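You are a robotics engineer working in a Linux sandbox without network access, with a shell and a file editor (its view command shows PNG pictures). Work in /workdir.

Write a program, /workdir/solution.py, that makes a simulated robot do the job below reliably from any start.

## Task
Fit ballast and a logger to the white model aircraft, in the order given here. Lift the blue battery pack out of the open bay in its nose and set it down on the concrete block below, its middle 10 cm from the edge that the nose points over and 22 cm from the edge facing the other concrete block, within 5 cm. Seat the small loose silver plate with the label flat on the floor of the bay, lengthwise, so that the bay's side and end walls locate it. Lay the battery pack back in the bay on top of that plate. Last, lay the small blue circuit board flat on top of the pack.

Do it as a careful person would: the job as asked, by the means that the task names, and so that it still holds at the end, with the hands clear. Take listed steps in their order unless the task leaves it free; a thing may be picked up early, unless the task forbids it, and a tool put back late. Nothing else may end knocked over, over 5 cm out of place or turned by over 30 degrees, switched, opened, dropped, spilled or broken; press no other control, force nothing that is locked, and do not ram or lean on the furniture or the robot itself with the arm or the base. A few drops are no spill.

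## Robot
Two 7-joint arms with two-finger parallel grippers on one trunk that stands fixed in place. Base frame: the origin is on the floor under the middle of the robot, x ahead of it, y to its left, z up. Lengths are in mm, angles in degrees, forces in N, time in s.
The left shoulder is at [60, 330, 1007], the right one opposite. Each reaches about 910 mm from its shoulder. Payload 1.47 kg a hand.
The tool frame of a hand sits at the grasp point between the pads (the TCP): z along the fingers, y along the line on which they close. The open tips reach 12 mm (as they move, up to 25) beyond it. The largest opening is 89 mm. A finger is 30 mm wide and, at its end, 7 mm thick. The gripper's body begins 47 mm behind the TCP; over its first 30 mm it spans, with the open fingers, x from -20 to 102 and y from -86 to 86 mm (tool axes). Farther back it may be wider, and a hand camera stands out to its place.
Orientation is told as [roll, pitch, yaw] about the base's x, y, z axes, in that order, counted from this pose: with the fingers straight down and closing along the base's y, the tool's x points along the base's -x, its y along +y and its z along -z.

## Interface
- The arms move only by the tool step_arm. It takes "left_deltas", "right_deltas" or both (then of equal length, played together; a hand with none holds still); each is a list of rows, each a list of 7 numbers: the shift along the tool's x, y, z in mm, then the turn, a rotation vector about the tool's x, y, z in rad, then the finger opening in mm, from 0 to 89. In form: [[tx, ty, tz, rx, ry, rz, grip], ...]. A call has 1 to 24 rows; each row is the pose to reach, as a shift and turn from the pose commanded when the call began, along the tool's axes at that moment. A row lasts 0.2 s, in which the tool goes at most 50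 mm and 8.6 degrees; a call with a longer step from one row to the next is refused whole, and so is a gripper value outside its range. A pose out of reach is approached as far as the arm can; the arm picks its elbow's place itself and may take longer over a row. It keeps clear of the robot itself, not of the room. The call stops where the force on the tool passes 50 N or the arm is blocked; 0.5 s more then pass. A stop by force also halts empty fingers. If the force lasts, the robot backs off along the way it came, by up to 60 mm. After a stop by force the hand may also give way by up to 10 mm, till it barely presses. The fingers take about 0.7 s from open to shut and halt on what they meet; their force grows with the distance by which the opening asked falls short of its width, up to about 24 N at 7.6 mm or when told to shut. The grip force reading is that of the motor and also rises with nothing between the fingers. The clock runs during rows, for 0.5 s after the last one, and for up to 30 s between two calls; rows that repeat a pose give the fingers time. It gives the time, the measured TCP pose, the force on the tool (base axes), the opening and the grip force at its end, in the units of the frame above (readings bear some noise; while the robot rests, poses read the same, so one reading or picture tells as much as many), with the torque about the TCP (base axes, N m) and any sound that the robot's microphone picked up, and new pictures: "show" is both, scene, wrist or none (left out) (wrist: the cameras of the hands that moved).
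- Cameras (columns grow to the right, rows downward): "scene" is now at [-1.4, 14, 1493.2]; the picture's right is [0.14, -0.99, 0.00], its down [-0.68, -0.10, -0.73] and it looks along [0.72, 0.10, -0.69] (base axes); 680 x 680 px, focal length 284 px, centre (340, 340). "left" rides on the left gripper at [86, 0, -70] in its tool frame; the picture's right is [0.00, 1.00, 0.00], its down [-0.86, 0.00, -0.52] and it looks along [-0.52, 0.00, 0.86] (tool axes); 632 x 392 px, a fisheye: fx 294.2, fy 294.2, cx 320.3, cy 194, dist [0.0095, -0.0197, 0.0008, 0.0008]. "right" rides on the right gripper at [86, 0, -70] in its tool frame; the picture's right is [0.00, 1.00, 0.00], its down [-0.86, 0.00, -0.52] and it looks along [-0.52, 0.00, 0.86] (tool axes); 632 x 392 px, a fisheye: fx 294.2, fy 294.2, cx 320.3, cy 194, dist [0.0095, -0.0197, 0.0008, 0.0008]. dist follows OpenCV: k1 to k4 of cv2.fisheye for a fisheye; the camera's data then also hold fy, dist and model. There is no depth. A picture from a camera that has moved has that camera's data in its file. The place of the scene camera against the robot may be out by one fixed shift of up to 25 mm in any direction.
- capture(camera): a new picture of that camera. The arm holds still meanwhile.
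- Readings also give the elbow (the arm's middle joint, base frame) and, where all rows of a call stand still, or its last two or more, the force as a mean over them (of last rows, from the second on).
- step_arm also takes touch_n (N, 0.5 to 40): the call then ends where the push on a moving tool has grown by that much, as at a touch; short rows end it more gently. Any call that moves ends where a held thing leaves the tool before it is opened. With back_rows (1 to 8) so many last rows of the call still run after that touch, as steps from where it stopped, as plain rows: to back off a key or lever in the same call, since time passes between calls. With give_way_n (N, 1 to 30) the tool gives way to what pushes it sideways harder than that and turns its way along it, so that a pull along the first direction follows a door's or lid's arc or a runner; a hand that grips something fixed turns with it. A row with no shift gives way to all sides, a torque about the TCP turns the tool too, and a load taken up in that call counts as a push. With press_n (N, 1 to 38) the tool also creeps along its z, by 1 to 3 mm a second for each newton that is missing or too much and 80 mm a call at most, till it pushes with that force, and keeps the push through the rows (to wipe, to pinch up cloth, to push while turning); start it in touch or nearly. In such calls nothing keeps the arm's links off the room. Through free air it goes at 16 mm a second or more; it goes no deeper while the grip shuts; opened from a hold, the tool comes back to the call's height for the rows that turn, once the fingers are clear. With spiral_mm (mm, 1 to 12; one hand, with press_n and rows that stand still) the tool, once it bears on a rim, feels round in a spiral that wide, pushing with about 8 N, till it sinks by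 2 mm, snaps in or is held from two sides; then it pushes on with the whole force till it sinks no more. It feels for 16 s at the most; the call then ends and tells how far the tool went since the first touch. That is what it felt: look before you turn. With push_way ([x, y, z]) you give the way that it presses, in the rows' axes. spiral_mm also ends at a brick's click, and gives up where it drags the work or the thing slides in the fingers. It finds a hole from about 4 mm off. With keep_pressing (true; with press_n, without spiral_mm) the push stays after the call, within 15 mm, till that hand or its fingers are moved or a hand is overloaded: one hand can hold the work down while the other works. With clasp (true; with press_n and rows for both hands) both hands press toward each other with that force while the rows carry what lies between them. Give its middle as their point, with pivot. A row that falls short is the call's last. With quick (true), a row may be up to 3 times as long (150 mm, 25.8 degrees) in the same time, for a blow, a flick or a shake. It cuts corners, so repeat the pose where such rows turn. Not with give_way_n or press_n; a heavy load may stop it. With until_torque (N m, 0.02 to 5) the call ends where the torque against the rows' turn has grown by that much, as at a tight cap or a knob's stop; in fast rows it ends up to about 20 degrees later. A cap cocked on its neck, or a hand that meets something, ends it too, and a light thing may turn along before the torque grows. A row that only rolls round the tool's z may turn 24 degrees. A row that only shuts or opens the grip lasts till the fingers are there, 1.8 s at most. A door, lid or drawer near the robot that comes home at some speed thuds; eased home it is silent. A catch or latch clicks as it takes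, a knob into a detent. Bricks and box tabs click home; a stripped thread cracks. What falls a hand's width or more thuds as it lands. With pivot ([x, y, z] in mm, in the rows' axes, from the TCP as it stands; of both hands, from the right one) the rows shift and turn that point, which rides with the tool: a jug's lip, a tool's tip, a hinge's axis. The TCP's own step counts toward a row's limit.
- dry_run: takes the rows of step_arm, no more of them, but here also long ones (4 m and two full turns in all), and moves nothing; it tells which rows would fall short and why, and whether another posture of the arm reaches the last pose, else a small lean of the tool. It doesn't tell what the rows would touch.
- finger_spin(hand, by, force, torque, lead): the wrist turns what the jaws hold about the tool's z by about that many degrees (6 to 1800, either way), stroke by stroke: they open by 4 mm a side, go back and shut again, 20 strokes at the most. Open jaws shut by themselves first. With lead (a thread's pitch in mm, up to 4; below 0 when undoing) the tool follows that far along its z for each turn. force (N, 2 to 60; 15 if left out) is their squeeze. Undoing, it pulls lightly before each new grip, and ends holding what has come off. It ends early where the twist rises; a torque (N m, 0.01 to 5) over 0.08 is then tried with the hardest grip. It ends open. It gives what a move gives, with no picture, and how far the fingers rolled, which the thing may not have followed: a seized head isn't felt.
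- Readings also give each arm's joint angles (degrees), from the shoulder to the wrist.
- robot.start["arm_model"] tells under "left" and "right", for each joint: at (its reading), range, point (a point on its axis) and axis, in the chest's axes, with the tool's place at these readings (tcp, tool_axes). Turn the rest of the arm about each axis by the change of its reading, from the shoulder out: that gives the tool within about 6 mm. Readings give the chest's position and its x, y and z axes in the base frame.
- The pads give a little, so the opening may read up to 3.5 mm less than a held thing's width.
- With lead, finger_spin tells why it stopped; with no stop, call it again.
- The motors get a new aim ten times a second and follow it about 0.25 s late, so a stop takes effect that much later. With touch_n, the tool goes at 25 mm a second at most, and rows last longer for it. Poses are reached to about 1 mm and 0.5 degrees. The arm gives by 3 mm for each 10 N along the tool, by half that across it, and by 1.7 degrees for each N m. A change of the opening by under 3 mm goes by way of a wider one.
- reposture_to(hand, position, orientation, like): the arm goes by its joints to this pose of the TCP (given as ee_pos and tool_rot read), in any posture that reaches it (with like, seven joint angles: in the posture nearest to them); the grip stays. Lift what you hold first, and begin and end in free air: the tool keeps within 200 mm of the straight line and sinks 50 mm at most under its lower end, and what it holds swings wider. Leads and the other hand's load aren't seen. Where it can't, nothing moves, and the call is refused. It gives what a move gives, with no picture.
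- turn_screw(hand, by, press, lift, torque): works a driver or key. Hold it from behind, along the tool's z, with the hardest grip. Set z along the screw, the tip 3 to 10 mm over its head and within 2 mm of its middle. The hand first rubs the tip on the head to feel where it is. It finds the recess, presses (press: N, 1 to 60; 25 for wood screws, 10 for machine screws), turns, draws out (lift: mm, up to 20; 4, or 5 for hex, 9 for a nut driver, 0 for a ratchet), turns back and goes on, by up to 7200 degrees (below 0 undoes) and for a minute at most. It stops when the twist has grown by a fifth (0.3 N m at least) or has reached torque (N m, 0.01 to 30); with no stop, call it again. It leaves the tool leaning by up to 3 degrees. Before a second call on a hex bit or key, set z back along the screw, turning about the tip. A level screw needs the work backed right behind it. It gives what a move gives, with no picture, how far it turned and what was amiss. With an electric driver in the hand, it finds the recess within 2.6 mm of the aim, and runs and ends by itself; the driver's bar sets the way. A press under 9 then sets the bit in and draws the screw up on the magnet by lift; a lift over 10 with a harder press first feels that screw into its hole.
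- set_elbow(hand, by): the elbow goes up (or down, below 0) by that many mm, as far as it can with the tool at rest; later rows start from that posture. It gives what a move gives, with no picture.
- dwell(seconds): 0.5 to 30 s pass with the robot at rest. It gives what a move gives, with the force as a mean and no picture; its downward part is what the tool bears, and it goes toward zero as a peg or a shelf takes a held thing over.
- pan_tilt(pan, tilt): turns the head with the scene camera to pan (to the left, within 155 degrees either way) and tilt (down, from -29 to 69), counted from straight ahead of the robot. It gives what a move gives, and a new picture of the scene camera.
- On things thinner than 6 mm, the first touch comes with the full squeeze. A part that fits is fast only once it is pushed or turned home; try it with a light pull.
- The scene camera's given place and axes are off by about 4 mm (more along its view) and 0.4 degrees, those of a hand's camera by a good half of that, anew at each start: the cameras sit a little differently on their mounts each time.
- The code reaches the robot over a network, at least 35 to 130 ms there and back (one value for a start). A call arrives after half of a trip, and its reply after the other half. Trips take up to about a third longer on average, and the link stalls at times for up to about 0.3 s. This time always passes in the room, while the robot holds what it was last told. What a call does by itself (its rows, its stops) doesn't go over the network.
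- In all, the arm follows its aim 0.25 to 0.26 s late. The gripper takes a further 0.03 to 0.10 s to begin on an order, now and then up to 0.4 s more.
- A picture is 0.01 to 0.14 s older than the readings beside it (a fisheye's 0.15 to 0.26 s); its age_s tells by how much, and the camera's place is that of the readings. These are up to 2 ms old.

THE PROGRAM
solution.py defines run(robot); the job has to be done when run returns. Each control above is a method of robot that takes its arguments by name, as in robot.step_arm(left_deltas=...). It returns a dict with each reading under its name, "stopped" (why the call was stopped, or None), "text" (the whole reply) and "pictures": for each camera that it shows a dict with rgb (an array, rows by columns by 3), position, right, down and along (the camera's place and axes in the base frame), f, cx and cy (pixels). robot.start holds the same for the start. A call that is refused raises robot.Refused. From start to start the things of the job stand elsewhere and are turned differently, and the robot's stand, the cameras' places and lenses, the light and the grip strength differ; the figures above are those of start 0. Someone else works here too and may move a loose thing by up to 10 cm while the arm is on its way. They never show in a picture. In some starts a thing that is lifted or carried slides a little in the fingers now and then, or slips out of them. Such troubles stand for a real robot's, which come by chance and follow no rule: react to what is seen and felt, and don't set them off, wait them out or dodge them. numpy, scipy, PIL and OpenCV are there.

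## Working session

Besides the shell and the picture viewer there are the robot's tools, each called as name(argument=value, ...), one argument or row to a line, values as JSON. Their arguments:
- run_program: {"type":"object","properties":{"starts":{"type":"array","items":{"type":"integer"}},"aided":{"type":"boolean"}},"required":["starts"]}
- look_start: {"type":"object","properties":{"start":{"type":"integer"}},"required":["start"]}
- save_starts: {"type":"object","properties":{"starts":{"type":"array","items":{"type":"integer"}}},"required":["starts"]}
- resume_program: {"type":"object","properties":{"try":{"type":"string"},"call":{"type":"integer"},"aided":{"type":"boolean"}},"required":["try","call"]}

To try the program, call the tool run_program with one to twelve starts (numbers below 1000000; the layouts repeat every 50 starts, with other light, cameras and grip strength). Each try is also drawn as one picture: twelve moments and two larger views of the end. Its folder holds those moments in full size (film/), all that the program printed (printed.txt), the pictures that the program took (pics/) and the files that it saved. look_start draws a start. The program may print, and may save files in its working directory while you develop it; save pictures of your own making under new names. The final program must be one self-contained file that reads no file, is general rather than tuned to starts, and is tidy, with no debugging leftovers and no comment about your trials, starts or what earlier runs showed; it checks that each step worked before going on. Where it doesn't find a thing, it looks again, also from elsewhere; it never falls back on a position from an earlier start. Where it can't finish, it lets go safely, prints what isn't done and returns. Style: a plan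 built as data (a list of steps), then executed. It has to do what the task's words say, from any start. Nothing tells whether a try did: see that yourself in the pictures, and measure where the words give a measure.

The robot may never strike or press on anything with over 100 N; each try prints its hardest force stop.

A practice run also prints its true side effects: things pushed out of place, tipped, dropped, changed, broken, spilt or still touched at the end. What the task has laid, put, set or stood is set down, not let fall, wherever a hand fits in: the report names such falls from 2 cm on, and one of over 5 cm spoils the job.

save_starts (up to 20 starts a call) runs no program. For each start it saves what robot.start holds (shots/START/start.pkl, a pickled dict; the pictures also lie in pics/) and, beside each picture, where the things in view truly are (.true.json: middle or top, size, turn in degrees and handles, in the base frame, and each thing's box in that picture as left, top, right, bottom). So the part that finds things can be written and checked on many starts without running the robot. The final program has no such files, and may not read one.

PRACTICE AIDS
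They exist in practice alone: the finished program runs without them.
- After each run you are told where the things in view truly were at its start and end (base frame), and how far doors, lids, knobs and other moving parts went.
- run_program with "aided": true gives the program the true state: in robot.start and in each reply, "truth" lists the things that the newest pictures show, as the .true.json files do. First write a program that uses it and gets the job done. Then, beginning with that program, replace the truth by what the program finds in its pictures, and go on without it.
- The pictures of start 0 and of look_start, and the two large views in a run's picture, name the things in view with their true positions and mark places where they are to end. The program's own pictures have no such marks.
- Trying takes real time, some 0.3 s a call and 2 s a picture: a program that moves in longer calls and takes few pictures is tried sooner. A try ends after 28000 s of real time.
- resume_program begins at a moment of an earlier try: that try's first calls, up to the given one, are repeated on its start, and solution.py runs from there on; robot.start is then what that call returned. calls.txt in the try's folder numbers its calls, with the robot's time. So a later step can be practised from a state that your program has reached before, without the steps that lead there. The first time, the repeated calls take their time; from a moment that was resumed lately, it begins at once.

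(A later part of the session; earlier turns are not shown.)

View /workdir/runs/006_start0/film.png

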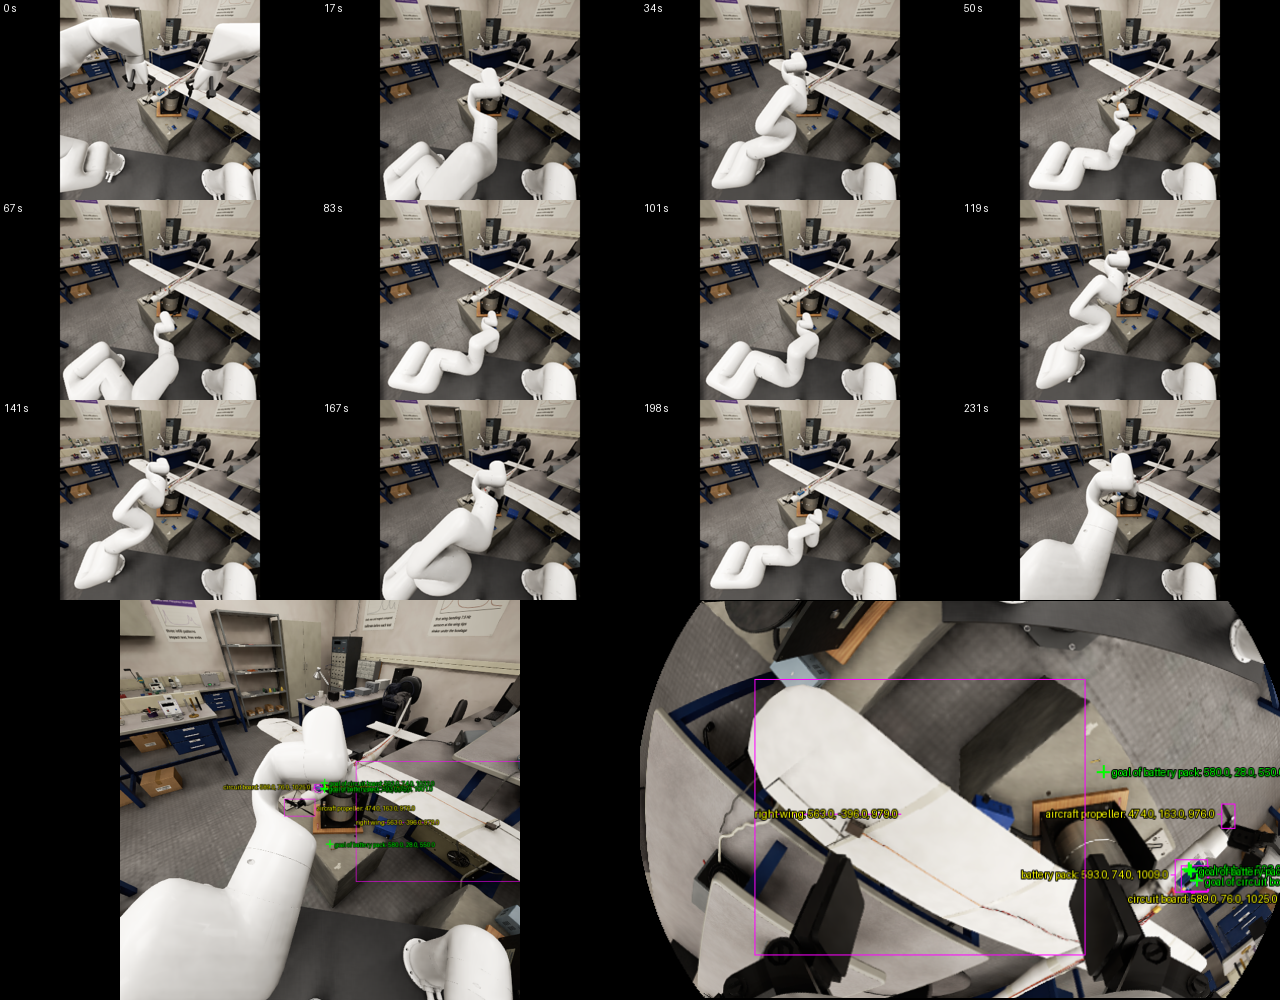

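```bash
cd /workdir; cut -c1-210 runs/006_start0/log.txt
```

```text
   2.4    . 1 r [280.4, -418.5, 1280.6] [0.1, -0.1, 0.0] w 88.7 0.1 F [0.3, 0.0, 0.3] [61, -44, -28, 85, -26, 131, -158]   
   5.5    . 2 l [519.7, 79.7, 1199.9] [0.1, 30.2, 150.2] w 88.7 0.0 F [-0.1, 0.3, -0.2] [101, 57, -127, 97, 70, 93, -41]   
   5.5 ## Done: bring the arms into their working postures
   6.2    . 3 l [519.7, 80.5, 1200.8] [-0.3, 29.8, 149.9] w 88.7 0.0 F [-0.6, 0.7, -0.1] [101, 57, -127, 97, 69, 94, -41]   
   7.2    . 4 l [520.8, 80.1, 1200.1] [-0.3, 29.8, 149.9] w 88.7 0.1 F [0.4, 0.2, 0.8] [101, 57, -126, 97, 69, 94, -41]  PIC 
   7.2 find find_from_afar v 0 battery pack None s 0.0 m None true [593.0, 74.0, 1005.0] -124.0 0
   7.2 find find_from_afar v 0 battery pack None s 0.0 m None true [593.0, 74.0, 1005.0] -124.0 0
   7.2 find find_from_afar v 0 battery pack None s -0.0 m None true [593.0, 74.0, 1005.0] -124.0 0
   7.2 find find_from_afar v 0 battery pack None s 0.38 m None true [593.0, 74.0, 1005.0] -124.0 0
   7.2 find find_from_afar v 0 battery pack None s 0.31 m None true [593.0, 74.0, 1005.0] -124.0 0
   7.2 find find_from_afar v 0 battery pack None s 0.43 m None true [593.0, 74.0, 1005.0] -124.0 0
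   7.2 find find_from_afar v 0 battery pack [594.2, 71.9, 994.9, 0.0, 0.0, 145.5] s 0.85 m 1.0 true [593.0, 74.0, 1005.0] -124.0 0 ERR [  1.2  -2.1 -10.1]
   9.5    . 5 l [519.9, 81.6, 1058.7] [-0.3, 29.8, 149.9] w 88.7 0.1 F [-0.5, -0.2, -0.4] [108, 69, -118, 119, 79, 82, -49]   
  10.7    . 6 l [574.3, 87.8, 1060.1] [0.0, 14.7, 145.4] w 88.7 0.0 F [0.5, -0.9, -0.6] [87, 59, -107, 93, 68, 93, -47]   
  11.5    . 7 l [573.3, 87.8, 1059.2] [0.0, 14.9, 145.4] w 88.7 0.0 F [0.8, 0.7, -0.9] [88, 59, -107, 94, 68, 92, -47]   
  12.4    . 8 l [573.3, 87.8, 1059.2] [0.0, 14.9, 145.4] w 88.7 0.1 F [0.5, 0.0, 0.3] [88, 59, -107, 94, 68, 92, -47]  PIC 
  12.4 calib [-1.2, 1.5, 4.8, -0.1, 0.1, 0.0] 1.0
  13.3    . 9 l [573.3, 87.8, 1059.2] [0.0, 14.9, 145.4] w 88.7 0.0 F [1.1, -1.8, 0.1] [88, 59, -107, 94, 68, 92, -47]   
  14.3    . 10 l [573.3, 87.8, 1059.2] [0.0, 14.9, 145.4] w 88.7 0.0 F [0.6, 0.4, 0.0] [88, 59, -107, 94, 68, 92, -47]  PIC 
  14.3 find locate v 2 battery pack [592.7, 74.0, 1005.7, 0.1, 0.7, 145.6] s 0.89 m 1.0 true [593.0, 74.0, 1005.0] -124.0 0 ERR [-0.3  0.   0.7]
  14.3 ## Done: find the aircraft's bay
  15.3    . 11 l [573.1, 87.2, 1069.8] [0.0, 14.9, 145.4] w 88.7 0.0 F [0.2, 0.3, 0.0] [87, 59, -108, 92, 69, 94, -47]   
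  17.1    . 12 l [454.7, -48.5, 1068.8] [0.1, 24.8, 145.7] w 88.7 0.0 F [0.0, -0.1, -0.6] [116, 71, -117, 108, 76, 88, -33]   
  17.9    . 13 l [454.5, -48.9, 1068.7] [0.2, 24.7, 145.5] w 88.7 0.0 F [-0.6, 0.1, 0.1] [116, 71, -117, 108, 76, 88, -34]   
  18.8    . 14 l [454.6, -48.9, 1068.7] [0.1, 24.7, 145.5] w 88.7 0.0 F [0.3, 0.4, 0.4] [116, 71, -117, 108, 76, 88, -34]  PIC 
  18.8 find find_from_afar v 3 circuit board [514.2, -103.6, 555.5, 0.0, 0.0, 39.1] s 0.78 m 1.0 true [513.0, -104.0, 554.0] -141.0 0 ERR [1.2 0.4 1.5]
  18.8 block [356.3, -51.0, 551.0, 0.0, 0.0, 133.6] 1.0 [584.6, 28.2, 551.0, 0.0, 0.0, 133.6]
  18.8 ## Done: find the concrete block
  21.0    . 15 l [572.4, 88.8, 1069.5] [0.3, 14.8, 145.2] w 88.7 0.0 F [-0.2, -0.4, -0.4] [87, 59, -108, 92, 68, 94, -47]   
  21.7    . 16 l [572.2, 89.0, 1069.5] [0.2, 14.9, 145.3] w 88.7 0.2 F [0.9, 0.7, 0.4] [87, 59, -108, 93, 68, 94, -47]   
  22.7    . 17 l [572.2, 89.0, 1069.5] [0.2, 14.9, 145.3] w 88.7 0.2 F [0.0, 0.3, -0.2] [87, 59, -108, 93, 68, 94, -47]  PIC 
  22.7 find locate v 4 battery pack [592.6, 74.1, 1004.9, 0.2, -0.2, 145.6] s 0.85 m 1.0 true [593.0, 74.0, 1005.0] -124.0 0 ERR [-0.4  0.1 -0.1]
  22.7 Grip(turn=0, lean=10, shift=0, width=30, gap=7)
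  23.7    . 18 l [589.5, 78.3, 1069.9] [-0.3, 9.9, 145.7] w 88.7 0.0 F [-0.7, 0.0, 0.3] [79, 58, -103, 81, 66, 98, -42]   
  24.9    . 19 l [589.5, 77.8, 1069.9] [-0.2, 9.9, 145.7] w 44.1 0.1 F [0.6, 0.2, -0.9] [79, 58, -103, 81, 66, 98, -42]   
  25.8    . 20 l [589.5, 77.8, 1069.8] [-0.2, 9.9, 145.7] w 44.1 0.2 F [-0.7, -0.4, 0.3] [79, 58, -103, 81, 66, 98, -42]  PIC 
  25.8 find hover v 5 battery pack [592.6, 74.2, 1005.2, 0.7, 0.2, 145.7] s 0.88 m 1.0 true [593.0, 74.0, 1005.0] -124.0 0 ERR [-0.4  0.2  0.2]
  27.1    . 21 l [588.7, 78.3, 1045.4] [-0.2, 9.8, 145.6] w 44.1 0.0 F [0.4, 0.5, -0.2] [81, 59, -102, 85, 67, 96, -44]   
  27.9    . 22 l [589.2, 75.7, 1045.7] [-0.2, 9.8, 145.6] w 44.1 0.2 F [0.1, -0.1, 0.2] [81, 59, -102, 85, 67, 96, -43]   
  28.7    . 23 l [588.9, 76.7, 1045.6] [-0.2, 9.8, 145.6] w 44.1 0.2 F [-0.2, 0.1, -0.3] [81, 59, -102, 85, 67, 96, -43]   
  31.3    . 24 l [589.2, 76.7, 1033.1] [-0.2, 9.8, 145.6] w 44.1 0.0 F [-0.1, 0.0, -0.2] [81, 61, -102, 86, 68, 95, -44] T  
  32.6    . 25 l [589.3, 77.0, 1032.8] [-0.2, 9.9, 145.6] w 29.8 24.1 F [0.3, 1.0, -0.4] [81, 61, -102, 87, 68, 95, -44]   
  34.0    . 26 l [589.4, 76.7, 1069.1] [-0.1, 9.8, 145.6] w 29.8 24.4 F [-0.1, -0.6, -1.0] [79, 57, -102, 81, 65, 98, -42]   
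  35.8    . 27 l [453.6, -47.6, 1070.3] [-0.2, 9.9, 145.7] w 29.8 24.1 F [-0.6, 0.4, -0.6] [105, 64, -112, 91, 66, 101, -29]   
  38.3    . 28 l [450.7, -45.9, 741.9] [-0.1, 24.6, 145.2] w 29.8 24.9 F [0.0, 0.0, -0.7] [121, 90, -80, 124, 112, 63, -43]   
  39.3    . 29 l [450.5, -46.2, 741.9] [0.0, 24.5, 145.3] w 29.8 24.4 F [-0.5, -1.3, -1.0] [121, 90, -80, 124, 112, 63, -43]  PIC 
  39.3 find find_from_afar v 6 circuit board None s 0.09 m None true [513.0, -104.0, 554.0] -141.0 0
  39.3 find find_from_afar v 6 circuit board None s 0.09 m None true [513.0, -104.0, 554.0] -141.0 0
  39.3 find find_from_afar v 6 circuit board None s 0.06 m None true [513.0, -104.0, 554.0] -141.0 0
  39.3 find find_from_afar v 6 circuit board [513.4, -104.4, 552.5, -0.0, 0.0, 38.9] s 0.81 m 0.73 true [513.0, -104.0, 554.0] -141.0 0 ERR [ 0.4 -0.4 -1.5]
  39.3 find find_on_block v 6 plate None s 0.59 m None true [490.0, -46.0, 552.0] 46.0 0
  42.6    . 30 l [450.9, -46.9, 620.9] [-0.1, 24.5, 145.2] w 29.8 23.9 F [0.4, 0.7, -1.0] [117, 98, -67, 115, 126, 55, -45]   
  43.9    . 31 l [448.9, -104.3, 622.0] [0.0, 9.8, 145.5] w 29.8 23.8 F [0.2, 0.7, -1.0] [107, 96, -73, 98, 104, 66, -29]   
  44.8    . 32 l [449.3, -104.7, 659.9] [-0.1, 9.7, 145.5] w 29.8 24.1 F [0.2, 0.2, -0.8] [108, 94, -76, 100, 101, 69, -29]   
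  45.8    . 33 l [449.6, -104.8, 659.9] [-0.1, 9.8, 145.5] w 29.8 23.3 F [0.2, 0.4, -1.2] [108, 94, -76, 100, 101, 69, -29]  PIC 
  45.8 find find_on_block v 7 plate [490.6, -45.7, 550.8, -0.0, -0.0, 46.2] s 0.94 m 0.93 true [490.0, -46.0, 552.0] 46.0 0 ERR [ 0.6  0.3 -1.2]
  48.4    . 34 l [450.4, -105.1, 621.8] [-0.1, 9.8, 145.4] w 29.8 24.0 F [0.3, -0.1, -0.4] [106, 97, -73, 97, 104, 66, -29]   
  50.2    . 35 l [578.2, 31.1, 621.3] [0.0, 9.8, 145.4] w 29.8 23.9 F [-0.6, -0.9, -0.4] [85, 99, -76, 94, 108, 70, -48]   
  51.0    . 36 l [579.3, 32.5, 620.9] [-0.1, 9.8, 145.5] w 29.8 23.8 F [0.3, 0.7, -1.3] [85, 99, -76, 94, 108, 70, -47]   
  51.9    . 37 l [579.3, 32.6, 620.9] [-0.1, 9.8, 145.5] w 29.8 23.9 F [-0.2, -0.4, -1.1] [85, 99, -76, 94, 108, 70, -47]  PIC 
  51.9 find check_hold v 8 battery pack [583.4, 29.9, 593.7, -0.1, 0.5, 145.4] s 0.83 m 0.94 true [583.0, 30.0, 594.0] -125.0 0 ERR [ 0.4 -0.1 -0.3]
  53.4    . 38 l [578.9, 33.0, 594.2] [0.0, 9.0, 145.5] w 29.8 24.0 F [0.6, 0.1, -0.6] [84, 101, -74, 91, 108, 68, -47]   
  54.1    . 39 l [580.4, 31.0, 596.2] [0.0, 9.0, 145.5] w 29.8 24.3 F [-0.5, -0.2, -1.0] [84, 101, -74, 91, 108, 68, -47]   
  56.2    . 40 l [581.2, 30.2, 588.9] [-0.1, 9.1, 145.4] w 29.8 23.8 F [0.4, -0.2, 0.7] [83, 101, -73, 90, 108, 67, -46] T  stopped in row 8 (left hand): touch
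  57.6    . 41 l [581.1, 30.9, 589.1] [0.0, 9.1, 145.4] w 34.6 0.0 F [-0.1, -0.5, -0.1] [83, 101, -73, 90, 108, 67, -47]   
  58.7    . 42 l [581.0, 30.9, 589.1] [0.0, 9.1, 145.4] w 42.7 0.1 F [0.2, 0.2, 0.5] [83, 101, -73, 90, 108, 67, -47]   
  60.1    . 43 l [580.6, 31.2, 625.9] [0.0, 9.1, 145.4] w 42.7 0.0 F [0.1, -1.0, -0.1] [84, 97, -75, 93, 105, 69, -47]   
  61.9    . 44 l [453.7, -48.0, 626.5] [0.1, 25.1, 145.7] w 42.7 0.0 F [1.2, 0.5, 0.0] [115, 95, -66, 115, 124, 52, -46]   
  63.2    . 45 l [451.8, -46.7, 739.5] [0.2, 25.2, 145.8] w 88.9 0.0 F [0.3, -0.4, 0.5] [120, 86, -78, 124, 111, 59, -44]   
  64.2    . 46 l [451.6, -47.1, 739.7] [0.2, 25.2, 145.7] w 88.9 0.1 F [0.6, 0.0, 0.5] [120, 86, -78, 124, 111, 59, -44]  PIC 
  64.2 find find_on_block v 9 battery pack [586.2, 29.4, 555.8, 0.1, 0.0, 145.2] s 0.83 m 1.0 true [585.0, 28.0, 561.0] -125.0 0 ERR [ 1.2  1.4 -5.2]
  64.2 ## Done: set the battery pack down on the block
  66.0    . 47 l [451.6, -47.1, 739.8] [0.2, 25.2, 145.7] w 88.9 0.1 F [0.1, 0.8, -0.6] [120, 86, -78, 124, 111, 59, -44]   
  67.0    . 48 l [451.6, -47.1, 739.7] [0.2, 25.2, 145.7] w 88.9 0.0 F [-0.5, -0.7, 0.3] [120, 86, -78, 124, 111, 59, -44]  PIC 
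  67.0 find find_on_block v 10 plate [490.8, -46.1, 549.1, -0.0, -0.0, 46.2] s 0.95 m 0.87 true [490.0, -46.0, 552.0] 46.0 0 ERR [ 0.8 -0.1 -2.9]
  67.0 Grip(turn=180, lean=0, shift=0, width=30, gap=7)
  69.8    . 49 l [454.3, -48.1, 625.9] [0.1, 25.2, 145.7] w 88.9 0.1 F [0.3, 0.3, -0.3] [115, 95, -66, 115, 125, 52, -47]   
  72.8    . 50 l [489.7, -46.0, 626.0] [-0.1, -0.1, -133.5] w 88.9 0.1 F [1.0, -0.2, -0.6] [92, 87, -67, 92, 88, 68, 46]   
  74.0    . 51 l [489.8, -44.6, 626.2] [0.0, -0.1, -133.6] w 44.1 0.1 F [0.0, -1.2, -0.5] [92, 87, -67, 92, 88, 67, 46]   
  74.9    . 52 l [489.8, -44.6, 626.1] [-0.1, -0.1, -133.6] w 44.1 0.0 F [-0.2, 0.7, 0.1] [92, 87, -67, 92, 88, 67, 46]  PIC 
  74.9 find hover v 11 plate [489.6, -45.9, 549.3, -0.0, -0.1, 46.6] s 0.94 m 0.84 true [490.0, -46.0, 552.0] 46.0 0 ERR [-0.4  0.1 -2.7]
  76.7    . 53 l [489.7, -43.6, 590.0] [-0.1, -0.2, -133.6] w 44.1 0.1 F [1.0, 0.9, -0.1] [90, 91, -65, 89, 91, 65, 46]   
  77.5    . 54 l [488.9, -45.8, 590.1] [-0.1, -0.1, -133.6] w 44.1 0.0 F [0.5, 0.5, -0.6] [90, 91, -65, 89, 91, 65, 47]   
  78.2    . 55 l [490.1, -45.9, 590.2] [-0.1, -0.1, -133.6] w 44.1 0.2 F [0.5, -0.7, -0.4] [90, 91, -65, 89, 91, 65, 47]   
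  81.3    . 56 l [490.1, -46.8, 573.7] [0.0, -0.1, -133.6] w 44.1 0.0 F [0.0, -0.6, -0.3] [89, 92, -64, 87, 91, 64, 47] T  stopped in row 13 (left hand): touch
  82.1    . 57 l [490.2, -46.9, 574.8] [-0.1, -0.1, -133.6] w 44.1 0.1 F [0.1, -1.5, -0.1] [89, 92, -64, 87, 91, 64, 47]   
  83.5    . 58 l [490.2, -46.9, 574.9] [-0.1, -0.1, -133.6] w 0.1 19.6 F [-0.7, -0.3, -0.1] [89, 92, -64, 87, 91, 64, 47]   
  84.8    . 59 l [490.4, -46.9, 575.2] [0.0, -0.1, -133.6] w 43.3 0.0 F [0.1, -0.3, -0.3] [89, 92, -64, 87, 91, 64, 47]   
  84.8 ## Setback: the fingers missed the plate
  86.0    . 60 l [489.9, -46.7, 625.9] [0.0, -0.1, -133.6] w 43.3 0.1 F [0.0, 0.5, 0.3] [92, 87, -67, 92, 88, 67, 47]   
  89.1    . 61 l [454.0, -49.3, 624.9] [-0.3, 25.1, 145.5] w 43.3 0.2 F [-1.0, 0.1, 0.8] [114, 93, -64, 114, 123, 49, -48]   
  90.5    . 62 l [453.2, -48.6, 740.4] [-0.4, 25.2, 145.4] w 89.0 0.0 F [-0.4, 0.5, 0.1] [119, 83, -76, 123, 109, 56, -45]   
  91.4    . 63 l [453.4, -49.0, 740.0] [-0.3, 25.1, 145.5] w 89.0 0.0 F [-0.1, -0.4, 1.4] [119, 83, -76, 123, 109, 56, -45]  PIC 
  91.4 find find_on_block v 12 plate [450.5, 4.6, 551.3, -0.0, -0.0, 29.3] s 0.95 m 0.92 true [450.0, 5.0, 552.0] 29.0 0 ERR [ 0.5 -0.4 -0.7]
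  91.4 Grip(turn=180, lean=0, shift=0, width=30, gap=7)
  94.3    . 64 l [453.4, -48.7, 625.3] [-0.2, 25.1, 145.5] w 89.0 0.1 F [0.3, -0.2, -0.6] [114, 92, -64, 114, 123, 49, -48]   
  96.9    . 65 l [449.8, 4.0, 626.3] [0.2, 0.1, -150.2] w 89.0 0.0 F [0.0, 0.1, -0.2] [99, 83, -65, 108, 91, 64, 22]   
  98.0    . 66 l [450.1, 3.8, 626.3] [0.2, 0.1, -150.2] w 43.7 0.0 F [-0.9, -0.2, -0.2] [99, 83, -65, 108, 91, 64, 22]   
  99.0    . 67 l [450.1, 3.8, 626.3] [0.2, 0.1, -150.2] w 43.7 0.2 F [0.0, -0.6, 0.4] [99, 83, -65, 108, 91, 64, 22]  PIC 
  99.0 find hover v 13 plate [449.1, 4.2, 548.5, -0.0, 0.2, 29.0] s 0.93 m 0.93 true [450.0, 5.0, 552.0] 29.0 0 ERR [-0.9 -0.8 -3.5]
 100.8    . 68 l [449.2, 3.8, 588.8] [0.1, 0.0, -150.8] w 43.7 0.1 F [0.6, -0.2, -0.2] [98, 86, -62, 105, 94, 62, 21]   
 104.1    . 69 l [449.0, 4.0, 573.9] [0.1, 0.0, -150.7] w 43.7 0.0 F [0.7, -0.3, 0.0] [97, 87, -60, 103, 95, 61, 21] T  stopped in row 13 (left hand): touch
 104.8    . 70 l [448.8, 4.2, 575.0] [0.1, 0.0, -150.7] w 43.7 0.0 F [0.4, 0.3, 0.0] [97, 87, -60, 103, 95, 61, 21]   
 106.0    . 71 l [448.8, 4.2, 575.2] [0.1, 0.0, -150.8] w 30.1 23.5 F [-0.1, 0.5, 0.8] [97, 87, -60, 103, 95, 61, 21]   
 107.6    . 72 l [448.9, 3.2, 624.8] [0.1, 0.0, -150.7] w 30.1 23.9 F [1.0, -0.1, -1.0] [99, 82, -65, 108, 90, 64, 22]   
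 110.2    . 73 l [453.2, -50.0, 625.3] [-0.1, 0.0, 145.4] w 30.1 24.4 F [0.6, -0.2, -0.9] [97, 84, -65, 98, 87, 64, -33]   
 113.3    . 74 l [450.3, -50.0, 1070.7] [-0.1, -0.1, 145.5] w 30.1 24.1 F [-0.3, 0.5, -0.7] [99, 52, -99, 78, 53, 103, -22]   
 115.1    . 75 l [555.4, 96.8, 1069.7] [-0.1, 0.0, 145.4] w 30.1 24.0 F [0.1, -0.5, -1.6] [80, 49, -95, 78, 50, 101, -39]   
 115.9    . 76 l [555.5, 97.0, 1084.7] [-0.1, 0.0, 145.5] w 30.1 24.1 F [0.0, -0.1, 0.3] [78, 48, -95, 75, 49, 103, -38]   
 116.8    . 77 l [555.5, 97.4, 1084.7] [-0.1, 0.0, 145.5] w 30.1 23.4 F [-0.3, 0.1, 0.1] [78, 48, -95, 75, 49, 103, -38]  PIC 
 116.8 bay 14 [592.9, 73.8, 994.5, 0.0, -0.0, 145.6] 0.76 true [593.0, 74.0, 995.0]
 117.6    . 78 l [555.4, 98.2, 1069.0] [-0.1, 0.0, 145.5] w 30.1 23.9 F [-0.2, 0.1, -0.8] [80, 49, -94, 79, 49, 100, -39]   
 118.6    . 79 l [591.1, 72.2, 1069.8] [-0.1, -0.1, 145.5] w 30.1 24.1 F [-0.4, -0.1, -0.5] [68, 50, -86, 64, 52, 103, -33]   
 119.4    . 80 l [591.4, 71.8, 1069.3] [-0.1, 0.0, 145.5] w 30.1 24.1 F [-0.2, -0.9, -0.1] [68, 50, -86, 64, 52, 103, -33]   
 120.3    . 81 l [591.4, 71.8, 1069.4] [-0.1, 0.0, 145.5] w 30.1 23.6 F [0.0, 0.1, -1.7] [68, 50, -86, 64, 52, 103, -33]  PIC 
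 120.3 find check_hold v 15 plate [593.6, 70.3, 1045.3, 0.2, 2.0, -35.0] s 0.86 m 0.9 true [592.0, 71.0, 1046.0] -35.0 0 ERR [ 1.6 -0.7 -0.7]
 121.8    . 82 l [588.8, 74.7, 1038.6] [-0.2, 2.0, 146.2] w 30.1 23.5 F [-0.9, -1.0, -1.0] [75, 52, -89, 75, 54, 97, -36]   
 122.6    . 83 l [589.8, 74.7, 1039.1] [-0.1, 2.0, 146.1] w 30.1 24.2 F [-0.8, 0.1, -1.0] [74, 52, -89, 74, 54, 97, -36]   
 123.3    . 84 l [590.0, 76.1, 1038.9] [-0.1, 2.0, 146.1] w 30.1 24.1 F [-0.3, 0.1, -1.1] [74, 52, -89, 75, 54, 97, -36]   
 126.2    . 85 l [591.2, 76.2, 1028.0] [0.0, 1.9, 146.1] w 30.1 24.4 F [-0.1, 0.4, -0.2] [75, 52, -89, 76, 54, 95, -37] T  stopped in row 11 (left hand): touch
 127.3    . 86 l [591.2, 76.2, 1028.0] [0.0, 1.9, 146.1] w 34.0 0.1 F [0.1, 0.4, 0.3] [75, 52, -89, 76, 54, 95, -37]   
 128.5    . 87 l [591.2, 76.2, 1028.0] [0.0, 1.9, 146.1] w 42.0 0.0 F [0.4, -0.3, -0.3] [75, 52, -89, 76, 54, 95, -37]   
 129.9    . 88 l [590.4, 76.7, 1069.6] [-0.1, 2.0, 146.1] w 42.0 0.1 F [-0.7, -0.9, 0.7] [71, 49, -88, 69, 52, 100, -34]   
 130.9    . 89 l [573.1, 88.2, 1069.1] [0.1, 15.1, 145.7] w 42.0 0.0 F [-0.5, -0.2, -0.3] [91, 47, -100, 94, 57, 83, -43]   
 132.1    . 90 l [573.1, 88.7, 1069.5] [0.1, 15.1, 145.7] w 89.0 0.0 F [1.0, 0.4, 0.5] [91, 47, -100, 94, 57, 83, -43]   
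 133.0    . 91 l [573.1, 88.7, 1069.5] [0.1, 15.1, 145.7] w 89.0 0.1 F [0.1, 0.1, -0.2] [91, 47, -100, 94, 57, 83, -43]  PIC 
 133.0 find locate v 16 plate [593.4, 75.2, 997.1, -0.8, -3.9, -32.1] s 0.91 m 0.82 true [593.0, 75.0, 996.0] -33.0 0 ERR [0.4 0.2 1.1]
 133.0 ## Done: put the plate on the floor of the bay
 134.6    . 92 l [592.4, 73.3, 1069.1] [-0.1, -0.1, 145.4] w 88.4 0.1 F [-0.2, -0.2, 0.1] [67, 50, -85, 64, 51, 103, -33]   
 136.0    . 93 l [592.4, 72.9, 1069.3] [0.0, -0.1, 145.4] w 0.1 19.5 F [-0.2, 0.2, -0.1] [67, 50, -85, 63, 51, 103, -33]   
 137.5    . 94 l [592.1, 73.2, 1032.6] [0.0, -0.1, 145.4] w 0.1 19.4 F [-0.1, 0.4, 0.2] [71, 52, -86, 71, 52, 98, -36]   
 138.3    . 95 l [593.1, 73.6, 1033.0] [0.0, -0.1, 145.4] w 0.1 19.0 F [0.0, -0.3, -1.0] [71, 52, -86, 71, 52, 98, -35]   
 140.9    . 96 l [592.8, 74.0, 1022.8] [0.0, -0.1, 145.4] w 0.1 18.2 F [1.1, 0.9, 1.6] [72, 52, -85, 73, 52, 96, -36] T  stopped in row 10 (left hand): touch
 140.9 ## Done: press the plate home
 141.8    . 97 l [593.4, 74.6, 1067.6] [-0.1, -0.1, 145.5] w 0.1 19.7 F [0.8, 0.1, -1.3] [67, 49, -84, 64, 50, 102, -33]   
 143.6    . 98 l [455.1, -48.7, 1070.1] [-0.2, 0.2, 145.6] w 0.1 19.4 F [0.4, 0.1, 0.4] [98, 49, -95, 78, 50, 101, -20]   
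 146.9    . 99 l [455.0, -49.2, 741.0] [-0.1, 24.9, 145.5] w 88.5 0.0 F [-0.2, 0.5, 0.2] [115, 71, -70, 122, 103, 45, -48]   
 148.7    . 100 l [454.9, -49.2, 740.8] [-0.1, 24.9, 145.5] w 88.5 0.0 F [-0.4, 0.2, -0.5] [115, 71, -70, 122, 103, 45, -48]  PIC 
 148.7 find find_on_block v 17 battery pack [586.2, 29.5, 556.0, 0.1, 0.0, 145.4] s 0.82 m 1.0 true [585.0, 28.0, 561.0] -125.0 0 ERR [ 1.2  1.5 -5. ]
 148.7 Grip(turn=0, lean=10, shift=0, width=30, gap=7)
 151.3    . 101 l [454.5, -50.6, 625.2] [-0.1, 24.8, 145.5] w 88.5 0.1 F [0.4, 0.3, -0.6] [109, 83, -59, 113, 119, 41, -53]   
 153.1    . 102 l [582.3, 32.8, 626.3] [0.0, 10.0, 145.7] w 88.5 0.1 F [0.0, 0.4, -0.5] [81, 88, -66, 94, 98, 60, -50]   
 154.2    . 103 l [582.2, 32.9, 626.2] [0.0, 10.1, 145.7] w 44.1 0.1 F [0.0, -1.3, 0.3] [81, 88, -66, 94, 98, 60, -50]   
 155.2    . 104 l [582.2, 32.9, 626.2] [0.0, 10.1, 145.7] w 44.1 0.0 F [0.0, 0.1, 0.0] [81, 88, -66, 94, 98, 60, -50]  PIC 
 155.2 find hover v 18 battery pack [584.7, 27.9, 560.7, -0.0, 0.1, 145.3] s 0.92 m 1.0 true [585.0, 28.0, 561.0] -125.0 0 ERR [-0.3 -0.1 -0.3]
 156.8    . 105 l [581.5, 30.8, 599.2] [0.0, 10.0, 145.7] w 44.1 0.0 F [-0.3, -0.1, 0.8] [80, 90, -64, 91, 99, 57, -49]   
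 159.3    . 106 l [582.4, 30.4, 584.8] [-0.1, 10.0, 145.7] w 44.1 0.1 F [0.5, 0.0, 0.7] [79, 92, -63, 89, 100, 57, -49] T  
 160.5    . 107 l [582.4, 30.3, 584.9] [-0.2, 10.0, 145.2] w 30.2 24.3 F [0.9, 0.8, 0.1] [79, 92, -64, 89, 100, 57, -50]   
 161.9    . 108 l [581.2, 30.5, 625.5] [-0.1, 10.0, 145.2] w 30.2 24.0 F [0.4, -0.3, -0.6] [81, 88, -66, 94, 98, 60, -50]   
 163.6    . 109 l [456.6, -50.5, 625.1] [0.0, 10.1, 145.7] w 30.2 24.1 F [0.4, 0.1, -0.6] [103, 83, -63, 106, 98, 55, -40]   
 166.8    . 110 l [454.8, -49.0, 1068.7] [0.0, 10.1, 145.7] w 30.2 23.8 F [-0.1, 0.2, -0.5] [109, 54, -105, 92, 57, 91, -25]   
 168.7    . 111 l [591.0, 74.3, 1069.8] [0.0, 10.1, 145.7] w 30.2 23.8 F [-0.3, 0.7, 0.1] [81, 48, -93, 81, 55, 90, -38]   
 169.5    . 112 l [590.8, 74.3, 1069.9] [0.0, 10.1, 145.7] w 30.2 23.6 F [-0.4, -0.5, 0.0] [81, 48, -93, 81, 55, 90, -38]   
 170.4    . 113 l [590.8, 74.2, 1069.9] [0.0, 10.1, 145.7] w 30.2 24.0 F [-0.1, -0.1, -0.3] [81, 48, -93, 81, 55, 90, -38]  PIC 
 170.4 find check_hold v 19 battery pack [594.0, 72.1, 1046.1, 0.1, 0.6, 145.7] s 0.83 m 1.0 true [594.0, 72.0, 1046.0] -124.0 0 ERR [0.  0.1 0.1]
 171.9    . 114 l [589.9, 74.7, 1042.6] [-0.3, 9.8, 145.7] w 30.2 23.8 F [-0.9, 0.4, -0.7] [83, 50, -93, 86, 57, 87, -40]   
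 172.6    . 115 l [589.8, 75.6, 1043.8] [-0.3, 9.8, 145.7] w 30.2 23.9 F [-0.6, 0.3, -0.4] [83, 50, -93, 86, 57, 88, -40]   
 175.1    . 116 l [590.1, 76.0, 1033.6] [-0.3, 9.8, 145.7] w 30.2 23.8 F [-0.1, -0.8, 0.8] [83, 51, -93, 87, 57, 86, -40] T  stopped in row 9 (left hand): touch
 176.5    . 117 l [590.8, 75.9, 1033.2] [-0.1, 9.6, 145.7] w 34.4 0.0 F [-0.2, -0.4, -0.5] [83, 51, -93, 87, 57, 86, -40]   
 177.6    . 118 l [590.8, 75.9, 1033.2] [-0.1, 9.6, 145.7] w 42.5 0.0 F [-0.4, -1.1, 0.4] [83, 51, -93, 87, 57, 86, -40]   
 178.8    . 119 l [591.3, 76.0, 1069.1] [-0.1, 9.6, 145.7] w 42.5 0.1 F [0.5, 0.0, 1.1] [80, 48, -93, 81, 55, 90, -38]   
 179.6    . 120 l [574.1, 86.8, 1069.5] [0.0, 14.8, 145.6] w 42.5 0.0 F [0.1, 0.3, 0.4] [91, 47, -99, 93, 56, 83, -42]   
 180.8    . 121 l [574.1, 87.1, 1069.6] [-0.1, 14.8, 145.7] w 88.7 0.0 F [0.1, -0.6, -1.0] [91, 47, -99, 93, 56, 83, -42]   
 181.7    . 122 l [574.1, 87.0, 1069.6] [-0.1, 14.8, 145.7] w 88.7 0.1 F [0.9, 0.1, 0.3] [91, 47, -99, 93, 56, 83, -42]  PIC 
 181.7 find locate v 20 battery pack [593.0, 74.3, 1009.6, 0.5, 0.2, 145.8] s 0.9 m 1.0 true [593.0, 74.0, 1009.0] -124.0 0 ERR [0.  0.3 0.6]
 181.7 ## Done: lay the battery pack on the plate
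 184.5    . 123 l [456.9, -48.6, 1070.9] [-0.1, 14.8, 145.7] w 88.7 0.1 F [-0.1, 0.6, 0.6] [114, 54, -107, 97, 59, 86, -26]   
 187.9    . 124 l [453.9, -48.6, 741.1] [0.0, 24.8, 145.6] w 88.7 0.1 F [0.6, -0.5, 0.6] [116, 75, -73, 122, 105, 49, -47]   
 188.8    . 125 l [454.0, -48.6, 741.1] [0.0, 24.8, 145.6] w 88.7 0.0 F [-0.2, 0.8, -0.2] [116, 75, -73, 122, 105, 49, -47]  PIC 
 188.8 find find_on_block v 21 circuit board [513.8, -104.7, 552.3, 0.0, -0.0, 38.8] s 0.89 m 1.0 true [513.0, -104.0, 554.0] -141.0 0 ERR [ 0.8 -0.7 -1.7]
 188.8 Grip(turn=180, lean=0, shift=0, width=40, gap=7)
 191.4    . 126 l [452.8, -49.2, 627.5] [0.1, 24.7, 145.6] w 88.7 0.0 F [-0.5, 0.1, 0.1] [111, 85, -61, 114, 120, 44, -52]   
 194.2    . 127 l [511.8, -104.5, 626.5] [-0.2, -0.2, -141.2] w 88.7 0.0 F [0.3, 0.2, 0.0] [83, 86, -64, 75, 79, 66, 49]   
 195.3    . 128 l [512.2, -104.1, 626.9] [-0.1, -0.1, -141.3] w 53.8 0.1 F [-0.7, 0.6, -0.6] [83, 86, -64, 76, 79, 66, 49]   
 196.3    . 129 l [512.2, -104.1, 626.9] [-0.1, -0.1, -141.3] w 53.8 0.0 F [0.6, -0.2, -0.8] [83, 86, -64, 76, 79, 66, 49]  PIC 
 196.3 find hover v 22 circuit board [512.5, -104.0, 552.7, 0.0, -0.0, 38.9] s 0.9 m 1.0 true [513.0, -104.0, 554.0] -141.0 0 ERR [-0.5  0.  -1.3]
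 198.1    . 130 l [509.7, -103.5, 589.2] [-0.2, -0.2, -141.2] w 53.8 0.1 F [0.6, -0.2, -0.2] [82, 90, -62, 72, 82, 64, 49]   
 198.9    . 131 l [511.9, -104.6, 589.4] [-0.1, -0.1, -141.3] w 53.8 0.0 F [-0.6, 0.4, 0.5] [81, 91, -62, 72, 82, 64, 50]   
 199.7    . 132 l [511.9, -104.7, 588.2] [-0.1, -0.1, -141.2] w 53.8 0.0 F [0.6, -0.1, -0.3] [81, 91, -62, 72, 82, 64, 50]   
 203.0    . 133 l [512.7, -104.3, 572.3] [-0.1, -0.1, -141.2] w 53.8 0.1 F [-0.5, 0.1, 1.1] [80, 92, -61, 70, 82, 62, 50] T  stopped in row 14 (left hand): touch
 203.8    . 134 l [512.7, -104.3, 574.4] [-0.1, -0.1, -141.3] w 53.8 0.0 F [0.3, -0.7, -0.2] [80, 92, -61, 70, 82, 62, 50]   
 205.1    . 135 l [512.8, -104.2, 574.4] [-0.1, -0.1, -141.2] w 40.1 24.1 F [-0.4, -0.1, 0.5] [80, 92, -61, 70, 82, 62, 50]   
 206.7    . 136 l [511.9, -103.8, 626.0] [-0.1, -0.2, -141.3] w 40.1 24.2 F [1.1, 0.3, -0.1] [83, 86, -63, 76, 78, 65, 49]   
 209.5    . 137 l [454.1, -48.8, 625.3] [0.2, 0.1, 145.7] w 40.1 24.1 F [0.0, 0.9, 0.2] [94, 78, -59, 99, 81, 58, -33]   
 212.7    . 138 l [457.0, -47.7, 1071.4] [0.2, 0.1, 145.8] w 40.1 24.4 F [-0.5, -0.3, -0.4] [98, 47, -93, 78, 48, 100, -19]   
 214.6    . 139 l [593.3, 76.7, 1069.1] [0.2, 0.1, 145.8] w 40.1 23.7 F [0.4, 0.2, -0.2] [67, 47, -81, 64, 48, 101, -32]   
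 215.3    . 140 l [593.0, 76.4, 1069.1] [0.2, 0.1, 145.8] w 40.1 23.8 F [0.6, -0.7, 0.6] [67, 47, -81, 64, 48, 101, -32]   
 216.3    . 141 l [593.0, 76.4, 1069.1] [0.2, 0.1, 145.8] w 40.1 23.5 F [-0.4, -0.5, -0.7] [67, 47, -81, 64, 48, 101, -32]  PIC 
 216.3 find check_hold v 23 circuit board [593.4, 75.9, 1048.4, -0.2, -0.6, -34.5] s 0.76 m 0.87 true [593.0, 76.0, 1050.0] 146.0 0 ERR [ 0.4 -0.1 -1.6]
 217.5    . 142 l [592.3, 76.8, 1054.3] [0.2, -0.6, 145.8] w 40.1 23.7 F [0.5, 0.0, 0.6] [68, 49, -83, 67, 49, 100, -33]   
 218.3    . 143 l [590.4, 75.7, 1055.4] [0.2, -0.6, 145.8] w 40.1 24.1 F [0.7, -1.1, 0.2] [69, 48, -83, 67, 49, 100, -33]   
 221.2    . 144 l [589.6, 76.3, 1044.4] [0.2, -0.5, 145.8] w 40.1 23.8 F [-0.5, 0.6, 1.5] [70, 49, -83, 70, 49, 98, -34] T  stopped in row 11 (left hand): touch
 222.3    . 145 l [589.6, 76.2, 1044.4] [0.2, -0.5, 145.8] w 43.8 0.0 F [0.1, 0.7, 0.1] [70, 49, -83, 70, 49, 98, -34]   
 223.5    . 146 l [589.6, 76.3, 1044.4] [0.2, -0.5, 145.8] w 51.9 0.1 F [0.0, 0.3, -0.3] [70, 49, -83, 70, 49, 98, -34]   
 224.7    . 147 l [590.1, 75.5, 1069.2] [0.2, -0.5, 145.7] w 51.9 0.1 F [-1.2, 0.4, -0.2] [67, 47, -82, 64, 48, 101, -32]   
 225.8    . 148 l [572.5, 87.1, 1069.0] [0.1, 14.8, 145.7] w 51.9 0.3 F [-0.3, -0.6, -0.7] [92, 43, -97, 94, 52, 80, -40]   
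 227.0    . 149 l [572.6, 87.4, 1069.0] [0.0, 15.0, 145.6] w 88.9 0.0 F [0.5, 0.5, 0.2] [93, 43, -97, 94, 52, 80, -40]   
 228.0    . 150 l [572.6, 87.5, 1069.0] [0.0, 15.0, 145.6] w 88.9 0.0 F [0.0, 0.6, 0.1] [93, 43, -97, 94, 52, 80, -40]  PIC 
 228.0 find locate v 24 circuit board [590.1, 75.9, 1021.3, -2.9, 5.0, -34.0] s 0.77 m 0.92 true [589.0, 76.0, 1025.0] 146.0 0 ERR [ 1.1 -0.1 -3.7]
 228.0 ## Done: lay the circuit board on the pack
 230.2    . 151 l [403.4, -16.0, 1069.9] [-0.3, 25.0, 145.5] w 88.9 0.1 F [-0.3, 0.4, 0.1] [136, 59, -119, 120, 60, 74, -30]   
 231.3    . 152 l [403.9, -17.0, 1143.8] [-0.3, 24.9, 145.5] w 88.9 0.0 F [0.4, 0.6, 0.2] [133, 54, -124, 109, 54, 81, -26]   
 231.3 ## Done: get the hand clear
```

```bash
ls /workdir/runs/006_start0 /workdir/runs/006_start0/film
```

```text
/workdir/runs/006_start0:
calls.txt
film
film.png
log.txt
pics
printed.txt
solution.py
views.pkl

/workdir/runs/006_start0/film:
00_0s.png
01_17s.png
02_34s.png
03_50s.png
04_67s.png
05_83s.png
06_101s.png
07_119s.png
08_141s.png
09_167s.png
10_198s.png
11_231s.png
```

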